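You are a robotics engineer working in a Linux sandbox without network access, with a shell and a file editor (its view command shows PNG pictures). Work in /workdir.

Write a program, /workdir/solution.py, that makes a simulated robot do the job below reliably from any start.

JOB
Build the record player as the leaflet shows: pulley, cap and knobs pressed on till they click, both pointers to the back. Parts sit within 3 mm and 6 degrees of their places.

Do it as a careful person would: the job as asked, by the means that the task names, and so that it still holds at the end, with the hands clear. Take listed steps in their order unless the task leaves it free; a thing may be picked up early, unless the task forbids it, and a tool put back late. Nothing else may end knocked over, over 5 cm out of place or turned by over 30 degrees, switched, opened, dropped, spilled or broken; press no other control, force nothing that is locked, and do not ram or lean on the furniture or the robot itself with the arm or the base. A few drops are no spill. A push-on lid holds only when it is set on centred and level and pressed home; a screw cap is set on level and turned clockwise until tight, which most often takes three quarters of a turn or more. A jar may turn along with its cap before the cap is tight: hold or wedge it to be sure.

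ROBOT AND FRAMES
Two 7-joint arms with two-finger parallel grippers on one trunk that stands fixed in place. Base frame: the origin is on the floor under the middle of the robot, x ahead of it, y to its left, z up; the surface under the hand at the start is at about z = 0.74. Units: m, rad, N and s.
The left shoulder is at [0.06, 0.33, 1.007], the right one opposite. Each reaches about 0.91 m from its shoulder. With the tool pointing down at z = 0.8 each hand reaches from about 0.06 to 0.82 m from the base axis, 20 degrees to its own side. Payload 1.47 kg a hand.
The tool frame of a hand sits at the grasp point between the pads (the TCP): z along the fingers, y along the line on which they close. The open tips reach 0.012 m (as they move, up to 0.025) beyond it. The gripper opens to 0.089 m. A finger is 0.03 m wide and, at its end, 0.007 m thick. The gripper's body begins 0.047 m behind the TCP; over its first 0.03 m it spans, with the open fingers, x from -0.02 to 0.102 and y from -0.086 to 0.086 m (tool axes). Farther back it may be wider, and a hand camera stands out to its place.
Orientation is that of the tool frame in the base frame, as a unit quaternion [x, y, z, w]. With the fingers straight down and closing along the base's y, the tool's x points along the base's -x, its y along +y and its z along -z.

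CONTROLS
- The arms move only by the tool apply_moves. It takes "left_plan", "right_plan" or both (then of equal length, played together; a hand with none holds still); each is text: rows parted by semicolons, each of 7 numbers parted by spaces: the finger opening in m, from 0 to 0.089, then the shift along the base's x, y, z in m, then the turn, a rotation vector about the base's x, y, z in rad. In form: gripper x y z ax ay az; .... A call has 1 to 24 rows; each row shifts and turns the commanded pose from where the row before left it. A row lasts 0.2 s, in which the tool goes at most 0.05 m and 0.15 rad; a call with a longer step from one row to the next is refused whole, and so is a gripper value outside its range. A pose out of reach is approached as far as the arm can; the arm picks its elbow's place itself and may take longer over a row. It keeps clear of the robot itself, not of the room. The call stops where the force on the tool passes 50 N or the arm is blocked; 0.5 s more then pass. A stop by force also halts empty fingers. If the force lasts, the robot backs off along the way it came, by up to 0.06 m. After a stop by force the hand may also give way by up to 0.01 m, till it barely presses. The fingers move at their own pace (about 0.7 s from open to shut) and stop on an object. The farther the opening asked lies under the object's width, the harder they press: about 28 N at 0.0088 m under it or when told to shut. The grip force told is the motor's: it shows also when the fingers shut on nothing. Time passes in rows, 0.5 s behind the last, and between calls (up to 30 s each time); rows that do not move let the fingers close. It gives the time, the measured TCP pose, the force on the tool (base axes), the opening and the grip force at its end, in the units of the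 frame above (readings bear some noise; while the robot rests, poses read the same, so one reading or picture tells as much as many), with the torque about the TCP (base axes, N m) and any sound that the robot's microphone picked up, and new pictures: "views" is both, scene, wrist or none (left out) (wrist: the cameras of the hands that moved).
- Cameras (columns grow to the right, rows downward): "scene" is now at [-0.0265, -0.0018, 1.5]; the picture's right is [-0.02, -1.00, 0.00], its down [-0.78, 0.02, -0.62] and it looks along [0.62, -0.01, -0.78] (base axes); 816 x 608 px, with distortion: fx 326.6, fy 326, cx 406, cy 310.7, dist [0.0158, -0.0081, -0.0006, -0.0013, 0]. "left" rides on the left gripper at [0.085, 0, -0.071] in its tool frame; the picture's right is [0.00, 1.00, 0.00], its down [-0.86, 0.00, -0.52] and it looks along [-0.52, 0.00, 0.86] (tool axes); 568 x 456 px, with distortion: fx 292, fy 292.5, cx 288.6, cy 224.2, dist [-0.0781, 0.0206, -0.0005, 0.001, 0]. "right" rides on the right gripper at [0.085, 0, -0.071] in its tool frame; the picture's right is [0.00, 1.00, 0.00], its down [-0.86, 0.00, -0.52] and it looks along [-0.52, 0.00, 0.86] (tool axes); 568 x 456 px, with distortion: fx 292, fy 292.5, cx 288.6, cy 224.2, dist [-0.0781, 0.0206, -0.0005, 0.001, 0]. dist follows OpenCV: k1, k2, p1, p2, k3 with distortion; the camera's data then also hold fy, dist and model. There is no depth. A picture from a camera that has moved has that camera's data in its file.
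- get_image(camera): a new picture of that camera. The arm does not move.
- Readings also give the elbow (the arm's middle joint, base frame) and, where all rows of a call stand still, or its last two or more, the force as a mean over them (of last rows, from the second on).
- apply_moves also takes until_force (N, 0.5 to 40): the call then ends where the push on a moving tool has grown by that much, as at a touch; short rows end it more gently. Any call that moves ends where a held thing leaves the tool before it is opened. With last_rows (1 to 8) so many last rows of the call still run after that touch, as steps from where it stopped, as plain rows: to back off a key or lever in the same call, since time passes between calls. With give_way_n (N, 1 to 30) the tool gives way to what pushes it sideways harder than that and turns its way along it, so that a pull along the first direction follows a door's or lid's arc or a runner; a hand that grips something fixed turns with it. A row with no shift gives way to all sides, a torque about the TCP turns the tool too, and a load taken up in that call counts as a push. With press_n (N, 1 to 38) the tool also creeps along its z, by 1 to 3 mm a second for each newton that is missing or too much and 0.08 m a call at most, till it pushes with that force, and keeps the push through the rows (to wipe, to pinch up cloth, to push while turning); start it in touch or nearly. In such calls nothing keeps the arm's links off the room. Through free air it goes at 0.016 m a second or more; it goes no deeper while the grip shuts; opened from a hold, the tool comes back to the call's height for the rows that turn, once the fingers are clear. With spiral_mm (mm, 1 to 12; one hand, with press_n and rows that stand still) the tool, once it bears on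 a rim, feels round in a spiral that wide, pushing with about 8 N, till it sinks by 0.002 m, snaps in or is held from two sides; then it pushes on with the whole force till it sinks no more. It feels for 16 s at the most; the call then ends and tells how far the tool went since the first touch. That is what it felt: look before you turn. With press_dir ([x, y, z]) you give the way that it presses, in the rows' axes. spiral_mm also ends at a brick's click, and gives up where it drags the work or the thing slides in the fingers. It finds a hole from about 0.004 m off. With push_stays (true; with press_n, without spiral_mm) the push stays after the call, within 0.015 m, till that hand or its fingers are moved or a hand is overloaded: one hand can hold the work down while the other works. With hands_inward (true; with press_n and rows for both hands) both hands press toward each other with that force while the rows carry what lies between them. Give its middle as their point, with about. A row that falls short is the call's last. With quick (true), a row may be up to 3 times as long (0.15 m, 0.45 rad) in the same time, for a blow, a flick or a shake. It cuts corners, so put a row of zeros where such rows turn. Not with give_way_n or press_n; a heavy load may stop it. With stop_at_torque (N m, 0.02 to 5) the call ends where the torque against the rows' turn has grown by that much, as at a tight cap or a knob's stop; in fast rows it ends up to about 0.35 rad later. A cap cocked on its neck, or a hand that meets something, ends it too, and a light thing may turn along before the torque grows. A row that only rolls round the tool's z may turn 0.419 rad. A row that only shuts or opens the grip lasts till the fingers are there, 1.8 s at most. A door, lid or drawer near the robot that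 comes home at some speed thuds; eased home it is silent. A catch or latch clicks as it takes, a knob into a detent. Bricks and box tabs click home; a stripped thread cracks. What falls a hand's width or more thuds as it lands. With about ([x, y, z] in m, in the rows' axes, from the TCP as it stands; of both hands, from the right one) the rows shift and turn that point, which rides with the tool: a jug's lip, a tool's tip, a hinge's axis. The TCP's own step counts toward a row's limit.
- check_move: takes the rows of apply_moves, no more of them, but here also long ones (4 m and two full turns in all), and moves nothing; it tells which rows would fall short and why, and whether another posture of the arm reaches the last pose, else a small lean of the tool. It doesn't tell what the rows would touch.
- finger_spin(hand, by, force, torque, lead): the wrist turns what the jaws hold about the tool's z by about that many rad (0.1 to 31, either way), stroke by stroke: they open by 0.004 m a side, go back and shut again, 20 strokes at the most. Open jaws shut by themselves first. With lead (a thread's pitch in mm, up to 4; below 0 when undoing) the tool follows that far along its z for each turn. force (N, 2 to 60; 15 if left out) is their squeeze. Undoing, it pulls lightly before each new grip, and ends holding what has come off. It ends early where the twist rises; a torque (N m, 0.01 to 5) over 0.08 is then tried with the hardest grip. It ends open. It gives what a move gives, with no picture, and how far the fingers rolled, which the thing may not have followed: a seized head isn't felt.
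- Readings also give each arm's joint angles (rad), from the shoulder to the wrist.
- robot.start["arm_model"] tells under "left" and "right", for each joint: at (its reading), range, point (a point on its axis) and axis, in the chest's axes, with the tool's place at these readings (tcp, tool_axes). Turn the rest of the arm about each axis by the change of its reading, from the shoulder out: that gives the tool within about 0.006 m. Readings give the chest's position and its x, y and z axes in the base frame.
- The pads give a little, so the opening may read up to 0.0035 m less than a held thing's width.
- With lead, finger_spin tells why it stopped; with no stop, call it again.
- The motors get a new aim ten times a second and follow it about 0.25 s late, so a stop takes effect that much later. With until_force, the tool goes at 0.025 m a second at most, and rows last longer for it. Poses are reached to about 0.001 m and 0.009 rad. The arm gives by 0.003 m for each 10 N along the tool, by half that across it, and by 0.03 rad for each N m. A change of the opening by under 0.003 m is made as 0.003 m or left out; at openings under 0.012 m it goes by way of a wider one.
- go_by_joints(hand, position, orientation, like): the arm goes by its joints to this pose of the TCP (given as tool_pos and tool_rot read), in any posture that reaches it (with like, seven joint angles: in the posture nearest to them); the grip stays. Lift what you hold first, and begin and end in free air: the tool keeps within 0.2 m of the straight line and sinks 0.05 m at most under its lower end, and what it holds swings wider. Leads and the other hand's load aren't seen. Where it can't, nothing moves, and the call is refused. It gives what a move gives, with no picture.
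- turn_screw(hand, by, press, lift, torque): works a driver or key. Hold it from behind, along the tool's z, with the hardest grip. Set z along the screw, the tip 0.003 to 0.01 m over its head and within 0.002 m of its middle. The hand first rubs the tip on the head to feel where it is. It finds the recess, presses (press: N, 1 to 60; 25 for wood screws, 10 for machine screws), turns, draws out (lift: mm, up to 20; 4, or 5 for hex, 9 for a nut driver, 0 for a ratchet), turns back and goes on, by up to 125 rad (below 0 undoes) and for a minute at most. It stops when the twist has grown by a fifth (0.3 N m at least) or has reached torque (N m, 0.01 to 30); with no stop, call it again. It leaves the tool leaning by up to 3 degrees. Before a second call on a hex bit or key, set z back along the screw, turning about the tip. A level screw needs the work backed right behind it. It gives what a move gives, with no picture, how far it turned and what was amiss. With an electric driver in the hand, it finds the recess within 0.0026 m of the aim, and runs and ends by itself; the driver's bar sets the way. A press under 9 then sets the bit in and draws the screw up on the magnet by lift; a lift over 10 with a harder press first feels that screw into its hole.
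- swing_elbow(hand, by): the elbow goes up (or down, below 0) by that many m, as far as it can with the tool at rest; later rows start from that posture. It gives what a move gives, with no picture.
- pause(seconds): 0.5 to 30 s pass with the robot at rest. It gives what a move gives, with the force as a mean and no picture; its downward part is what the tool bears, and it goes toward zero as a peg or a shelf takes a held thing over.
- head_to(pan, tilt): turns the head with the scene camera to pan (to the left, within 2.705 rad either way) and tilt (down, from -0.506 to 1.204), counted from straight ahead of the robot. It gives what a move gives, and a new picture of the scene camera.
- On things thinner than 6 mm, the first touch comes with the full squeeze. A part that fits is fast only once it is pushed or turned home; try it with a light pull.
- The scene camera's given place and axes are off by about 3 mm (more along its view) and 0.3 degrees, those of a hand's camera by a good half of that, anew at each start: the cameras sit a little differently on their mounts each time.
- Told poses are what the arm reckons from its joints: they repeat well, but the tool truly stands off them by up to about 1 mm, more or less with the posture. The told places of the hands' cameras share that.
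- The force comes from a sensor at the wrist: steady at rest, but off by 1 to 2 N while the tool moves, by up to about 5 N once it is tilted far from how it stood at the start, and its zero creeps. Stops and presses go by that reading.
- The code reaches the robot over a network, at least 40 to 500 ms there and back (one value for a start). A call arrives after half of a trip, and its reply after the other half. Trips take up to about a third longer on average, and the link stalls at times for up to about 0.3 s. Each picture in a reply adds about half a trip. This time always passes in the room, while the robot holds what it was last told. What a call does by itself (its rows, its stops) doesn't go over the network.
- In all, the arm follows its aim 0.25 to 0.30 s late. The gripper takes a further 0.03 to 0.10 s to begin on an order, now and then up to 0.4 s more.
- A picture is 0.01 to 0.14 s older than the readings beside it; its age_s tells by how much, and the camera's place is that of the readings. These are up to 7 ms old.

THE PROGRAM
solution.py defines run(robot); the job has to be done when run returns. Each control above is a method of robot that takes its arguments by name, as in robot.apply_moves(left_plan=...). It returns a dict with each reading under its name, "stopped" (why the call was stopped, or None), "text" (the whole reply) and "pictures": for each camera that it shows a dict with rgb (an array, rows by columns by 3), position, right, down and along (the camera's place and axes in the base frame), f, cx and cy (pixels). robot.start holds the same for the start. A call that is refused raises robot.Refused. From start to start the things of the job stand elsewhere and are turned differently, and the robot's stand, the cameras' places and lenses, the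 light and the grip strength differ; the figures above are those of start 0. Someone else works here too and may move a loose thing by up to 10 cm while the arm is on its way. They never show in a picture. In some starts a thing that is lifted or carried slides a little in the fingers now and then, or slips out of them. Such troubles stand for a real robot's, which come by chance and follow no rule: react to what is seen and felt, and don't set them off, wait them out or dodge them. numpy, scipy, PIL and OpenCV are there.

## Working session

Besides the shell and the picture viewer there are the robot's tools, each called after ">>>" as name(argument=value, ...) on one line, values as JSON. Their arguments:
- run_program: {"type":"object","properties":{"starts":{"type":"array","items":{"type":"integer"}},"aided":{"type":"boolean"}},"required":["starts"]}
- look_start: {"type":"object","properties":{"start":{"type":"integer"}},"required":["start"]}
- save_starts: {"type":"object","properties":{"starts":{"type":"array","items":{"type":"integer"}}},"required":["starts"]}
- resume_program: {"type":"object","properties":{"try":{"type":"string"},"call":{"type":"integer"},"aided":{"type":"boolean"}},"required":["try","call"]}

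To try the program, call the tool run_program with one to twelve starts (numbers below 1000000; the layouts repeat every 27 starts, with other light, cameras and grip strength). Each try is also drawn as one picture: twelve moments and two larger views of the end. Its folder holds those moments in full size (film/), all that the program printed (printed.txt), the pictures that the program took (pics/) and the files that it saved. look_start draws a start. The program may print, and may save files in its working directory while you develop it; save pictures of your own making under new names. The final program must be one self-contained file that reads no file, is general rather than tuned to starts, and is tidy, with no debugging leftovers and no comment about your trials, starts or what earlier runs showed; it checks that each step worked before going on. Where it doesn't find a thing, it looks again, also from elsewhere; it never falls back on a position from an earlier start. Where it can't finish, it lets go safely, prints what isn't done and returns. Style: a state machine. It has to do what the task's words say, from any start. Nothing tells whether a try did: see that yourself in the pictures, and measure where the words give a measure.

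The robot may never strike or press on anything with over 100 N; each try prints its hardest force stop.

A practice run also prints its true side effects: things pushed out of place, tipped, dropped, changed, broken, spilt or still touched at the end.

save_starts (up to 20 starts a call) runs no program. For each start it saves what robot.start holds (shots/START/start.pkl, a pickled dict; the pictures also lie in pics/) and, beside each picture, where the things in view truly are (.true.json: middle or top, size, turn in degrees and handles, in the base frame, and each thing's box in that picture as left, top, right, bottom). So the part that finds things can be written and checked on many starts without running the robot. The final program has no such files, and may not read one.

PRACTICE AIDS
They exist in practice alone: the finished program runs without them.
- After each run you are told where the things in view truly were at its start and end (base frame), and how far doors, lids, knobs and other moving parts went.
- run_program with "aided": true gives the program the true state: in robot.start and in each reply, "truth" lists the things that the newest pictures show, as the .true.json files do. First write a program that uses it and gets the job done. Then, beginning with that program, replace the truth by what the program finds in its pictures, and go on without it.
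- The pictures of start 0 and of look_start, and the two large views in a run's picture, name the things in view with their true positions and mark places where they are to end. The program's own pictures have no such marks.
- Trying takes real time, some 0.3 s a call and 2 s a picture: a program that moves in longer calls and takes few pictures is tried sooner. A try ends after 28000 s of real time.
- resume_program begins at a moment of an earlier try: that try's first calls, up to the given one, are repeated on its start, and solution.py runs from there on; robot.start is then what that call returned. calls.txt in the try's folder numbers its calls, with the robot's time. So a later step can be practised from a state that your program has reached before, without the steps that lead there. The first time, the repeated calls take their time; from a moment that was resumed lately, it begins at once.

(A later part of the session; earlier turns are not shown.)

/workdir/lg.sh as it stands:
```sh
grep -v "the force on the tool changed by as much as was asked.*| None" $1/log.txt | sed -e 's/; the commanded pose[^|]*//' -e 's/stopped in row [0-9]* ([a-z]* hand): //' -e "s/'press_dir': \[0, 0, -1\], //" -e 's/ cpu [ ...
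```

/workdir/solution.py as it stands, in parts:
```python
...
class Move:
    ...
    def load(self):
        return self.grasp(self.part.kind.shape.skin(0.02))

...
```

```bash
cd /workdir; sed -n 1,12p runs/039_start247/calls.txt | cut -c1-260; grep -n -i click runs/039_start247/calls.txt | cut -c1-260; grep -l "no click" runs/03[89]_start*/printed.txt; grep -c "held thing left" runs/03[89]_start*/printed.txt; cat runs/03[89]_start*/printed.txt | sed 's/row [0-9]*/row N/; s/(left hand)//; s/(right hand)//' | sort | uniq -c | sort -rn | cut -c1-150
```

```text
1 0.1 s check_move
2 5.5 s apply_moves
3 5.5 s check_move
4 10.9 s apply_moves
5 12.0 s head_to
6 12.5 s check_move
7 17.5 s apply_moves
8 17.5 s get_image
9 18.1 s check_move
10 22.5 s apply_moves
11 22.5 s get_image
12 22.8 s check_move
runs/038_start232/printed.txt:1
runs/038_start233/printed.txt:0
runs/038_start234/printed.txt:0
runs/038_start235/printed.txt:0
runs/038_start237/printed.txt:2
runs/038_start238/printed.txt:1
runs/038_start239/printed.txt:0
runs/038_start240/printed.txt:2
runs/038_start241/printed.txt:2
runs/038_start242/printed.txt:2
runs/038_start243/printed.txt:0
runs/038_start245/printed.txt:0
runs/039_start244/printed.txt:0
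runs/039_start246/printed.txt:0
runs/039_start247/printed.txt:3
runs/039_start248/printed.txt:0
runs/039_start249/printed.txt:0
runs/039_start250/printed.txt:3
runs/039_start251/printed.txt:0
runs/039_start252/printed.txt:0
runs/039_start253/printed.txt:2
runs/039_start254/printed.txt:0
runs/039_start255/printed.txt:0
runs/039_start256/printed.txt:1
     24 The record player is built.
      6 pulley: carrying failed: stopped in row N : the held thing left the tool; the commanded pose is now the measured one
      4 platter: carrying failed: stopped in row N : the held thing left the tool; the commanded pose is now the measured one
      3 volume knob: carrying failed: stopped in row N : the held thing left the tool; the commanded pose is now the measured one
      3 platter: the platter is no longer where it was
      3 idler wheel: the idler wheel is no longer where it was
      2 pickup arm: carrying failed: stopped in row N : the held thing left the tool; the commanded pose is now the measured one
      2 counterweight: carrying failed: stopped in row N : the held thing left the tool; the commanded pose is now the measured one
      2 cap: the cap is no longer where it was
      1 speed knob: carrying failed: stopped in row N : the held thing left the tool; the commanded pose is now the measured one
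      1 pulley: the pulley is no longer where it was
      1 pickup arm: the pickup arm is no longer where it was
      1 idler wheel: carrying failed: stopped in row N : the held thing left the tool; the commanded pose is now the measured one
      1 cap: it does not sit as it should
```

>>> run_program(starts=[257,258,290])

```text
start 257: the program ran to its end; ended at 689 s after 475 calls; force stops 0; side effects: none; picture: runs/040_start257/film.png
truly, at the start (base frame, m): idler wheel middle [0.427, 0.004, 0.755], turned -167.0 degrees; platter middle [0.478, 0.52, 0.77], turned 51.0 degrees; pickup arm middle [0.468, -0.166, 0.757], turned -70.0 degrees; counterweight middle [0.216, 0.146, 0.753], turned -36.0 degrees; motor pulley middle [0.488, 0.056, 0.757], turned 70.0 degrees; idler cap middle [0.231, 0.256, 0.756], turned -47.0 degrees; pointer knob middle [0.267, 0.207, 0.76], turned -19.0 degrees; pointer knob middle [0.269, 0.31, 0.76], turned -161.0 degrees; record player plinth middle [0.427, 0.225, 0.804], turned -90.0 degrees; grey job board middle [0.397, 0.225, 0.759], turned -90.0 degrees
truly, at the end (base frame, m): platter middle [0.432, 0.26, 0.838], turned 22.0 degrees; pickup arm middle [0.433, 0.12, 0.847], turned -90.0 degrees; counterweight middle [0.523, 0.125, 0.852], turned 141.0 degrees; pointer knob middle [0.341, 0.173, 0.823], turned -90.0 degrees; pointer knob middle [0.341, 0.341, 0.823], turned -89.0 degrees; valve carton middle [0.462, -0.708, 0.752], turned -10.0 degrees; brown mailer left inner wall middle [0.347, -0.807, 0.741], turned to -0.0 degrees (shut 90.0, open 0.0); brown mailer left wall top middle [0.347, -0.838, 0.741], turned to -0.0 degrees (shut 90.0, open 0.0); brown mailer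 left back ear middle [0.426, -0.881, 0.741], turned to 0.0 degrees (shut 90.0, open 0.0); brown mailer left outer wall middle [0.347, -0.87, 0.741], turned to -0.0 degrees (shut 90.0, open 0.0); brown mailer left lid wing middle [0.507, -0.89, 0.741], turned to 0.0 degrees (shut 90.0, open 0.0); brown mailer left front ear middle [0.268, -0.881, 0.741], turned to -0.0 degrees (shut 90.0, open 0.0)
truly, parts that move: brown mailer left inner wall turns from 90 (shut) to 0 (open) degrees: -0 at the start, -0 to -0 on the way, -0 at the end; brown mailer left wall top turns from 90 (shut) to 0 (open) degrees: -0 at the start, -0 to -0 on the way, -0 at the end; brown mailer left back ear turns from 90 (shut) to 0 (open) degrees: 0 at the start, 0 to 0 on the way, 0 at the end; brown mailer left outer wall turns from 90 (shut) to 0 (open) degrees: -0 at the start, -0 to -0 on the way, -0 at the end; brown mailer left lid wing turns from 90 (shut) to 0 (open) degrees: 0 at the start, 0 to 0 on the way, 0 at the end; brown mailer left front ear turns from 90 (shut) to 0 (open) degrees: -0 at the start, -0 to -0 on the way, -0 at the end
The record player is built.

start 258: the program ran to its end; ended at 574 s after 392 calls; force stops 0; side effects: none; picture: runs/040_start258/film.png
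truly, at the start (base frame, m): idler wheel middle [0.499, -0.355, 0.744], turned 150.0 degrees; platter middle [0.629, 0.448, 0.77], turned -78.0 degrees; pickup arm middle [0.628, -0.332, 0.757], turned 36.0 degrees; counterweight middle [0.382, -0.072, 0.758], turned 74.0 degrees; motor pulley middle [0.428, -0.216, 0.757], turned 149.0 degrees; idler cap middle [0.614, -0.214, 0.756], turned 110.0 degrees; pointer knob middle [0.394, 0.114, 0.76], turned 179.0 degrees; pointer knob middle [0.403, 0.373, 0.76], turned 19.0 degrees; record player plinth middle [0.577, 0.075, 0.804], turned -90.0 degrees; grey job board middle [0.547, 0.075, 0.759], turned -90.0 degrees
truly, at the end (base frame, m): platter middle [0.582, 0.11, 0.838], turned -108.0 degrees; pickup arm middle [0.583, -0.029, 0.847], turned -91.0 degrees; counterweight middle [0.672, -0.025, 0.852], turned -66.0 degrees; pointer knob middle [0.491, 0.191, 0.823], turned -90.0 degrees; pointer knob middle [0.491, 0.023, 0.823], turned -90.0 degrees; valve carton middle [0.612, -0.858, 0.752], turned -10.0 degrees
cap: the cap is no longer where it was
The record player is built.

start 290: the program ran to its end; ended at 597 s after 397 calls; force stops 0; side effects: none; picture: runs/040_start290/film.png
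truly, at the start (base frame, m): idler wheel middle [0.372, -0.249, 0.753], turned -90.0 degrees; platter middle [0.62, 0.346, 0.77], turned 104.0 degrees; pickup arm middle [0.627, -0.427, 0.754], turned -116.0 degrees; counterweight middle [0.674, -0.222, 0.758], turned 81.0 degrees; motor pulley middle [0.428, -0.285, 0.757], turned -71.0 degrees; idler cap middle [0.42, 0.056, 0.756], turned 10.0 degrees; pointer knob middle [0.527, 0.215, 0.76], turned -149.0 degrees; pointer knob middle [0.575, 0.205, 0.76], turned 57.0 degrees; record player plinth middle [0.577, -0.025, 0.804], turned -90.0 degrees; grey job board middle [0.547, -0.025, 0.759], turned -90.0 degrees
truly, at the end (base frame, m): platter middle [0.582, 0.01, 0.838], turned 74.0 degrees; pickup arm middle [0.583, -0.129, 0.847], turned -90.0 degrees; counterweight middle [0.672, -0.125, 0.852], turned 131.0 degrees; pointer knob middle [0.491, -0.077, 0.823], turned -88.0 degrees; pointer knob middle [0.491, 0.091, 0.823], turned -88.0 degrees
The record player is built.
```

```bash
cd /workdir; cat runs/039_start247/pics/$(ls runs/039_start247/pics | grep json | sed -n 20p); cat > hid.py <<'E'
import glob, json, re, numpy as np, cv2
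from PIL import Image, ImageDraw
P={244:(.627,.125),246:(.677,.025),247:(.627,-.025),248:(.677,-.025),249:(.677,.125),250:(.427,.125),251:(.627,.175),252:(.677,.025),
   253:(.627,.125),254:(.727,.125),255:(.527,.125),256:(.677,.175),257:(.427,.225),258:(.577,.075),290:(.577,-.025)}
def proj(c,p):
    d=np.array(p)-c['position']; z=d@c['along']
    return c['cx']+c['f']*(d@c['right'])/z, c['cy']+c['f']*(d@c['down'])/z, z
tiles=[]
for s,(x,y) in P.items():
    run=glob.glob(f'runs/0[34]*_start{s}')[-1]
    best=None
    for f in sorted(glob.glob(run+'/pics/*.png')):
        if 'scene' in f: continue
        c=json.load(open(f[:-4]+'.json'))
        c={k:(np.array(v) if isinstance(v,list) else v) for k,v in c.items()}
        if 'f' not in c: c['f']=c['fx']
        u,v,z=proj(c,(x-.012,y+.087,.825))
        if not(0.05<z<.45 and 20<u<548 and 20<v<436): continue
        im=np.array(Image.open(f).convert('RGB')).astype(int)
        red=0
        for dx,dy in((.04,.06),(.04,.02),(.0,-.0),(.045,.085),(-.03,.02)):
            a,b,_=proj(c,(x+dx,y+dy,.811))
            if 0<a<567 and 0<b<455:
                r,g,bl=im[int(b),int(a)]; red+= r>1.6*g and r>70
        if red>=4: best=(f,u,v,z,c['f'])
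    f,u,v,z,fo=best; h=fo*.05/z
    t=Image.open(f).convert('RGB').crop((int(u-h),int(v-h),int(u+h),int(v+h))).resize((250,250),Image.LANCZOS)
    ImageDraw.Draw(t).text((3,3),f'{s} '+f.split('/')[-1],fill=(0,255,255)); tiles.append(t)
W=Image.new('RGB',(1250,750))
for k,t in enumerate(tiles): W.paste(t,(k%5*250,k//5*250))
W.save('v/hid.png')
E
python hid.py; grep -c "held thing left" runs/040_start*/printed.txt; grep -l "no click" runs/040_start*/printed.txt; cmp solution.py final_038.py && echo unchanged
```

```text
{"position": [0.6977, 0.228, 1.0099], "right": [0.0008, -1.0, -0.0016], "down": [-0.981, -0.0011, 0.1942], "along": [-0.1942, 0.0014, -0.981], "f": 292.0, "cx": 288.6, "cy": 224.2, "fy": 292.5, "dist": [-0.0781, 0.0206, -0.0005, 0.001, 0], "model": "radial", "age_s": 0.029}runs/040_start257/printed.txt:0
runs/040_start258/printed.txt:0
runs/040_start290/printed.txt:0
unchanged
```

View /workdir/v/hid.png

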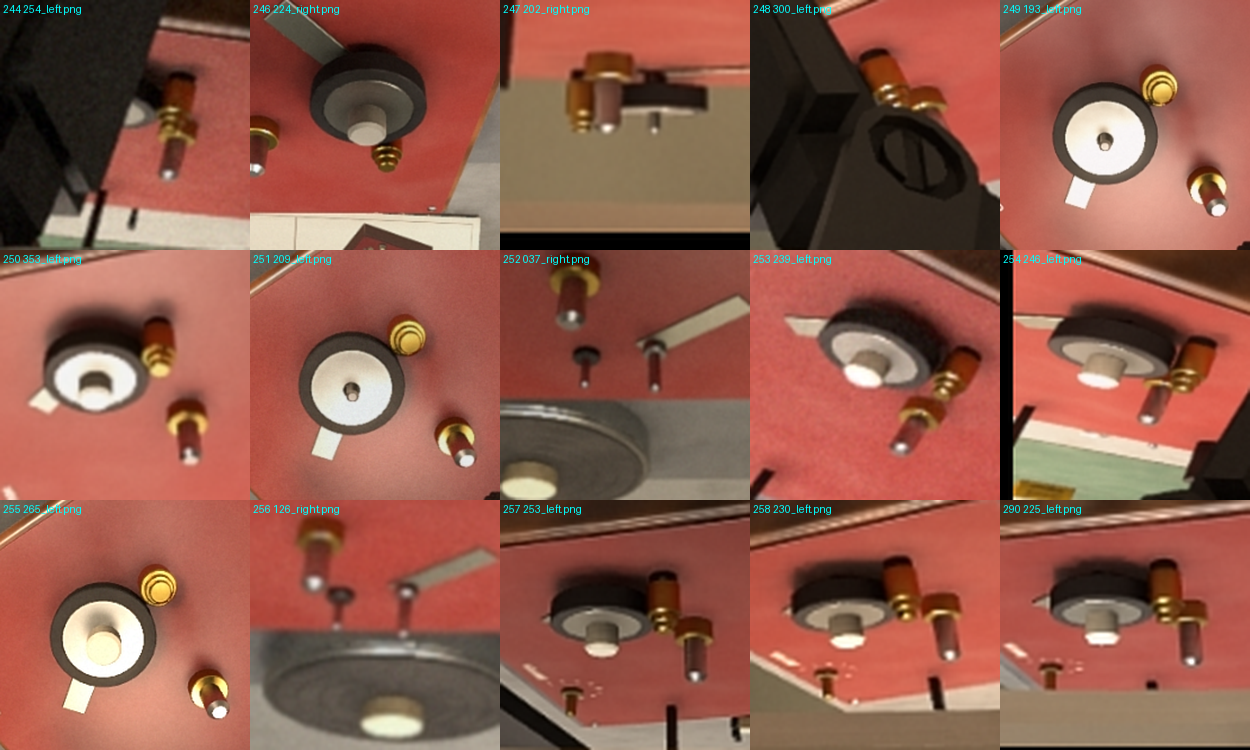

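```bash
cd /workdir; cat > hid2.py <<'E'
import glob, json, numpy as np
from PIL import Image, ImageDraw
P={244:(.627,.125),247:(.627,-.025),248:(.677,-.025),249:(.677,.125),251:(.627,.175),252:(.677,.025),256:(.677,.175)}
def proj(c,p):
    d=np.array(p)-c['position']; z=d@c['along']
    return c['cx']+c['f']*(d@c['right'])/z, c['cy']+c['f']*(d@c['down'])/z, z
S=130
W=Image.new('RGB',(S*12,S*len(P)))
for r,(s,(x,y)) in enumerate(P.items()):
    run=glob.glob(f'runs/0[34]*_start{s}')[-1]; tiles=[]
    for f in sorted(glob.glob(run+'/pics/*.png')):
        n=int(f.split('/')[-1][:3])
        if 'scene' in f or n<{244:185,247:195,248:205,249:185,251:200,252:185,256:215}[s]: continue
        c={k:(np.array(v) if isinstance(v,list) else v) for k,v in json.load(open(f[:-4]+'.json')).items()}
        u,v,z=proj(c,(x-.012,y+.087,.825))
        if not(0.05<z<.55 and 0<u<568 and -10<v<456): continue
        h=c['f']*.045/z
        t=Image.open(f).convert('RGB').crop((int(u-h),int(v-h),int(u+h),int(v+h))).resize((S,S),Image.LANCZOS).rotate(180)
        ImageDraw.Draw(t).text((3,3),f'{s} {n}',fill=(0,255,255)); tiles.append(t)
    for k,t in enumerate(tiles[:12]): W.paste(t,(k*S,r*S))
W.save('v/hid2.png')
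E
python hid2.py
```

```text
(no output)
```

View /workdir/v/hid2.png

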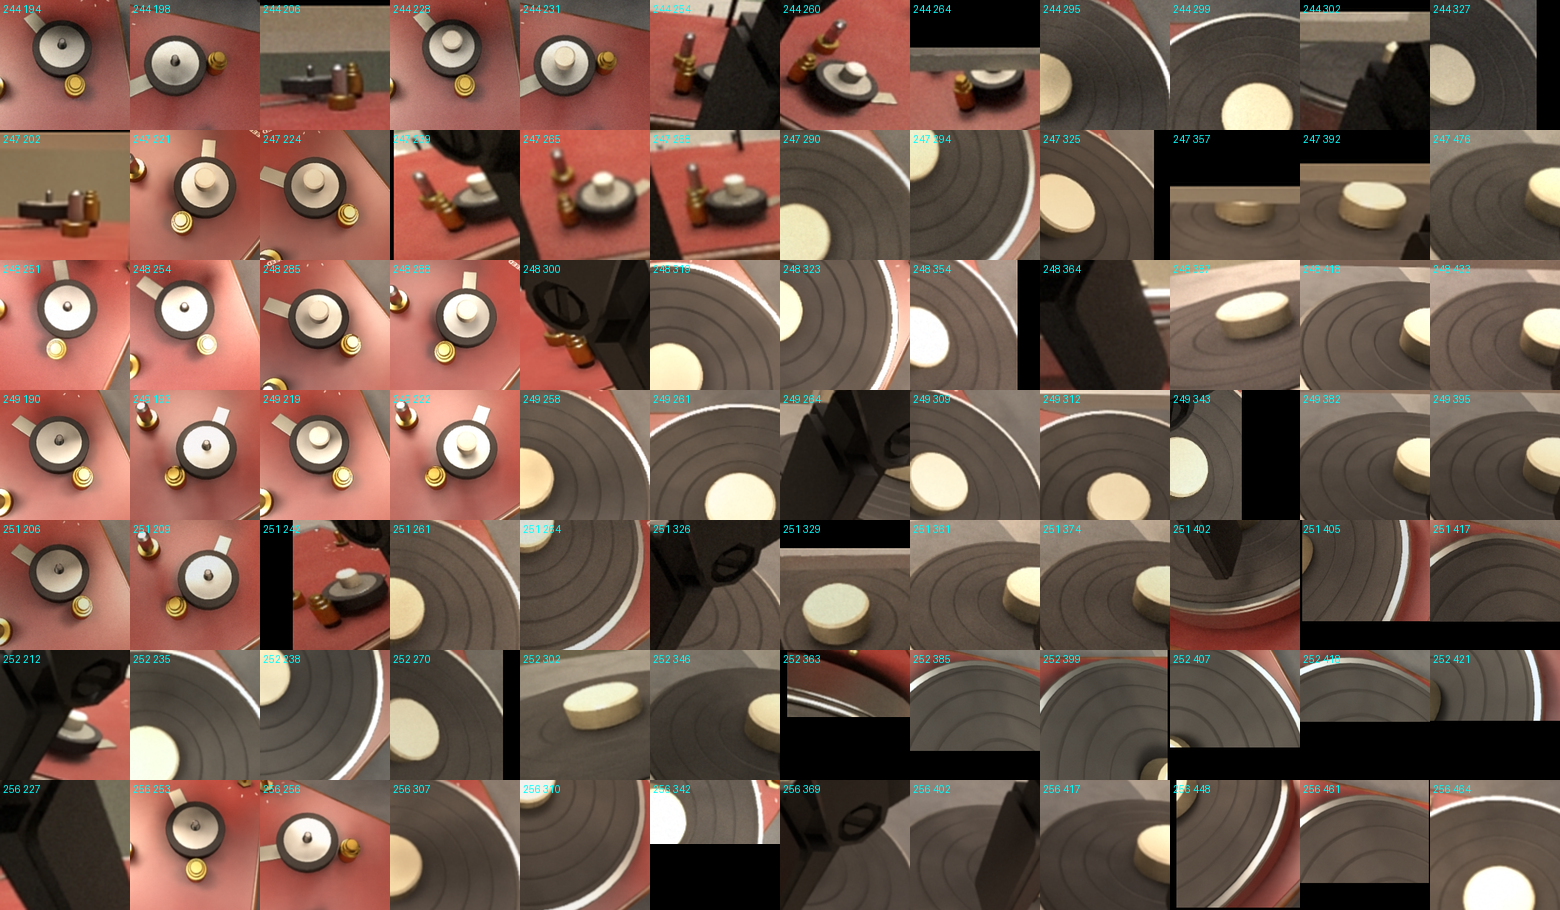

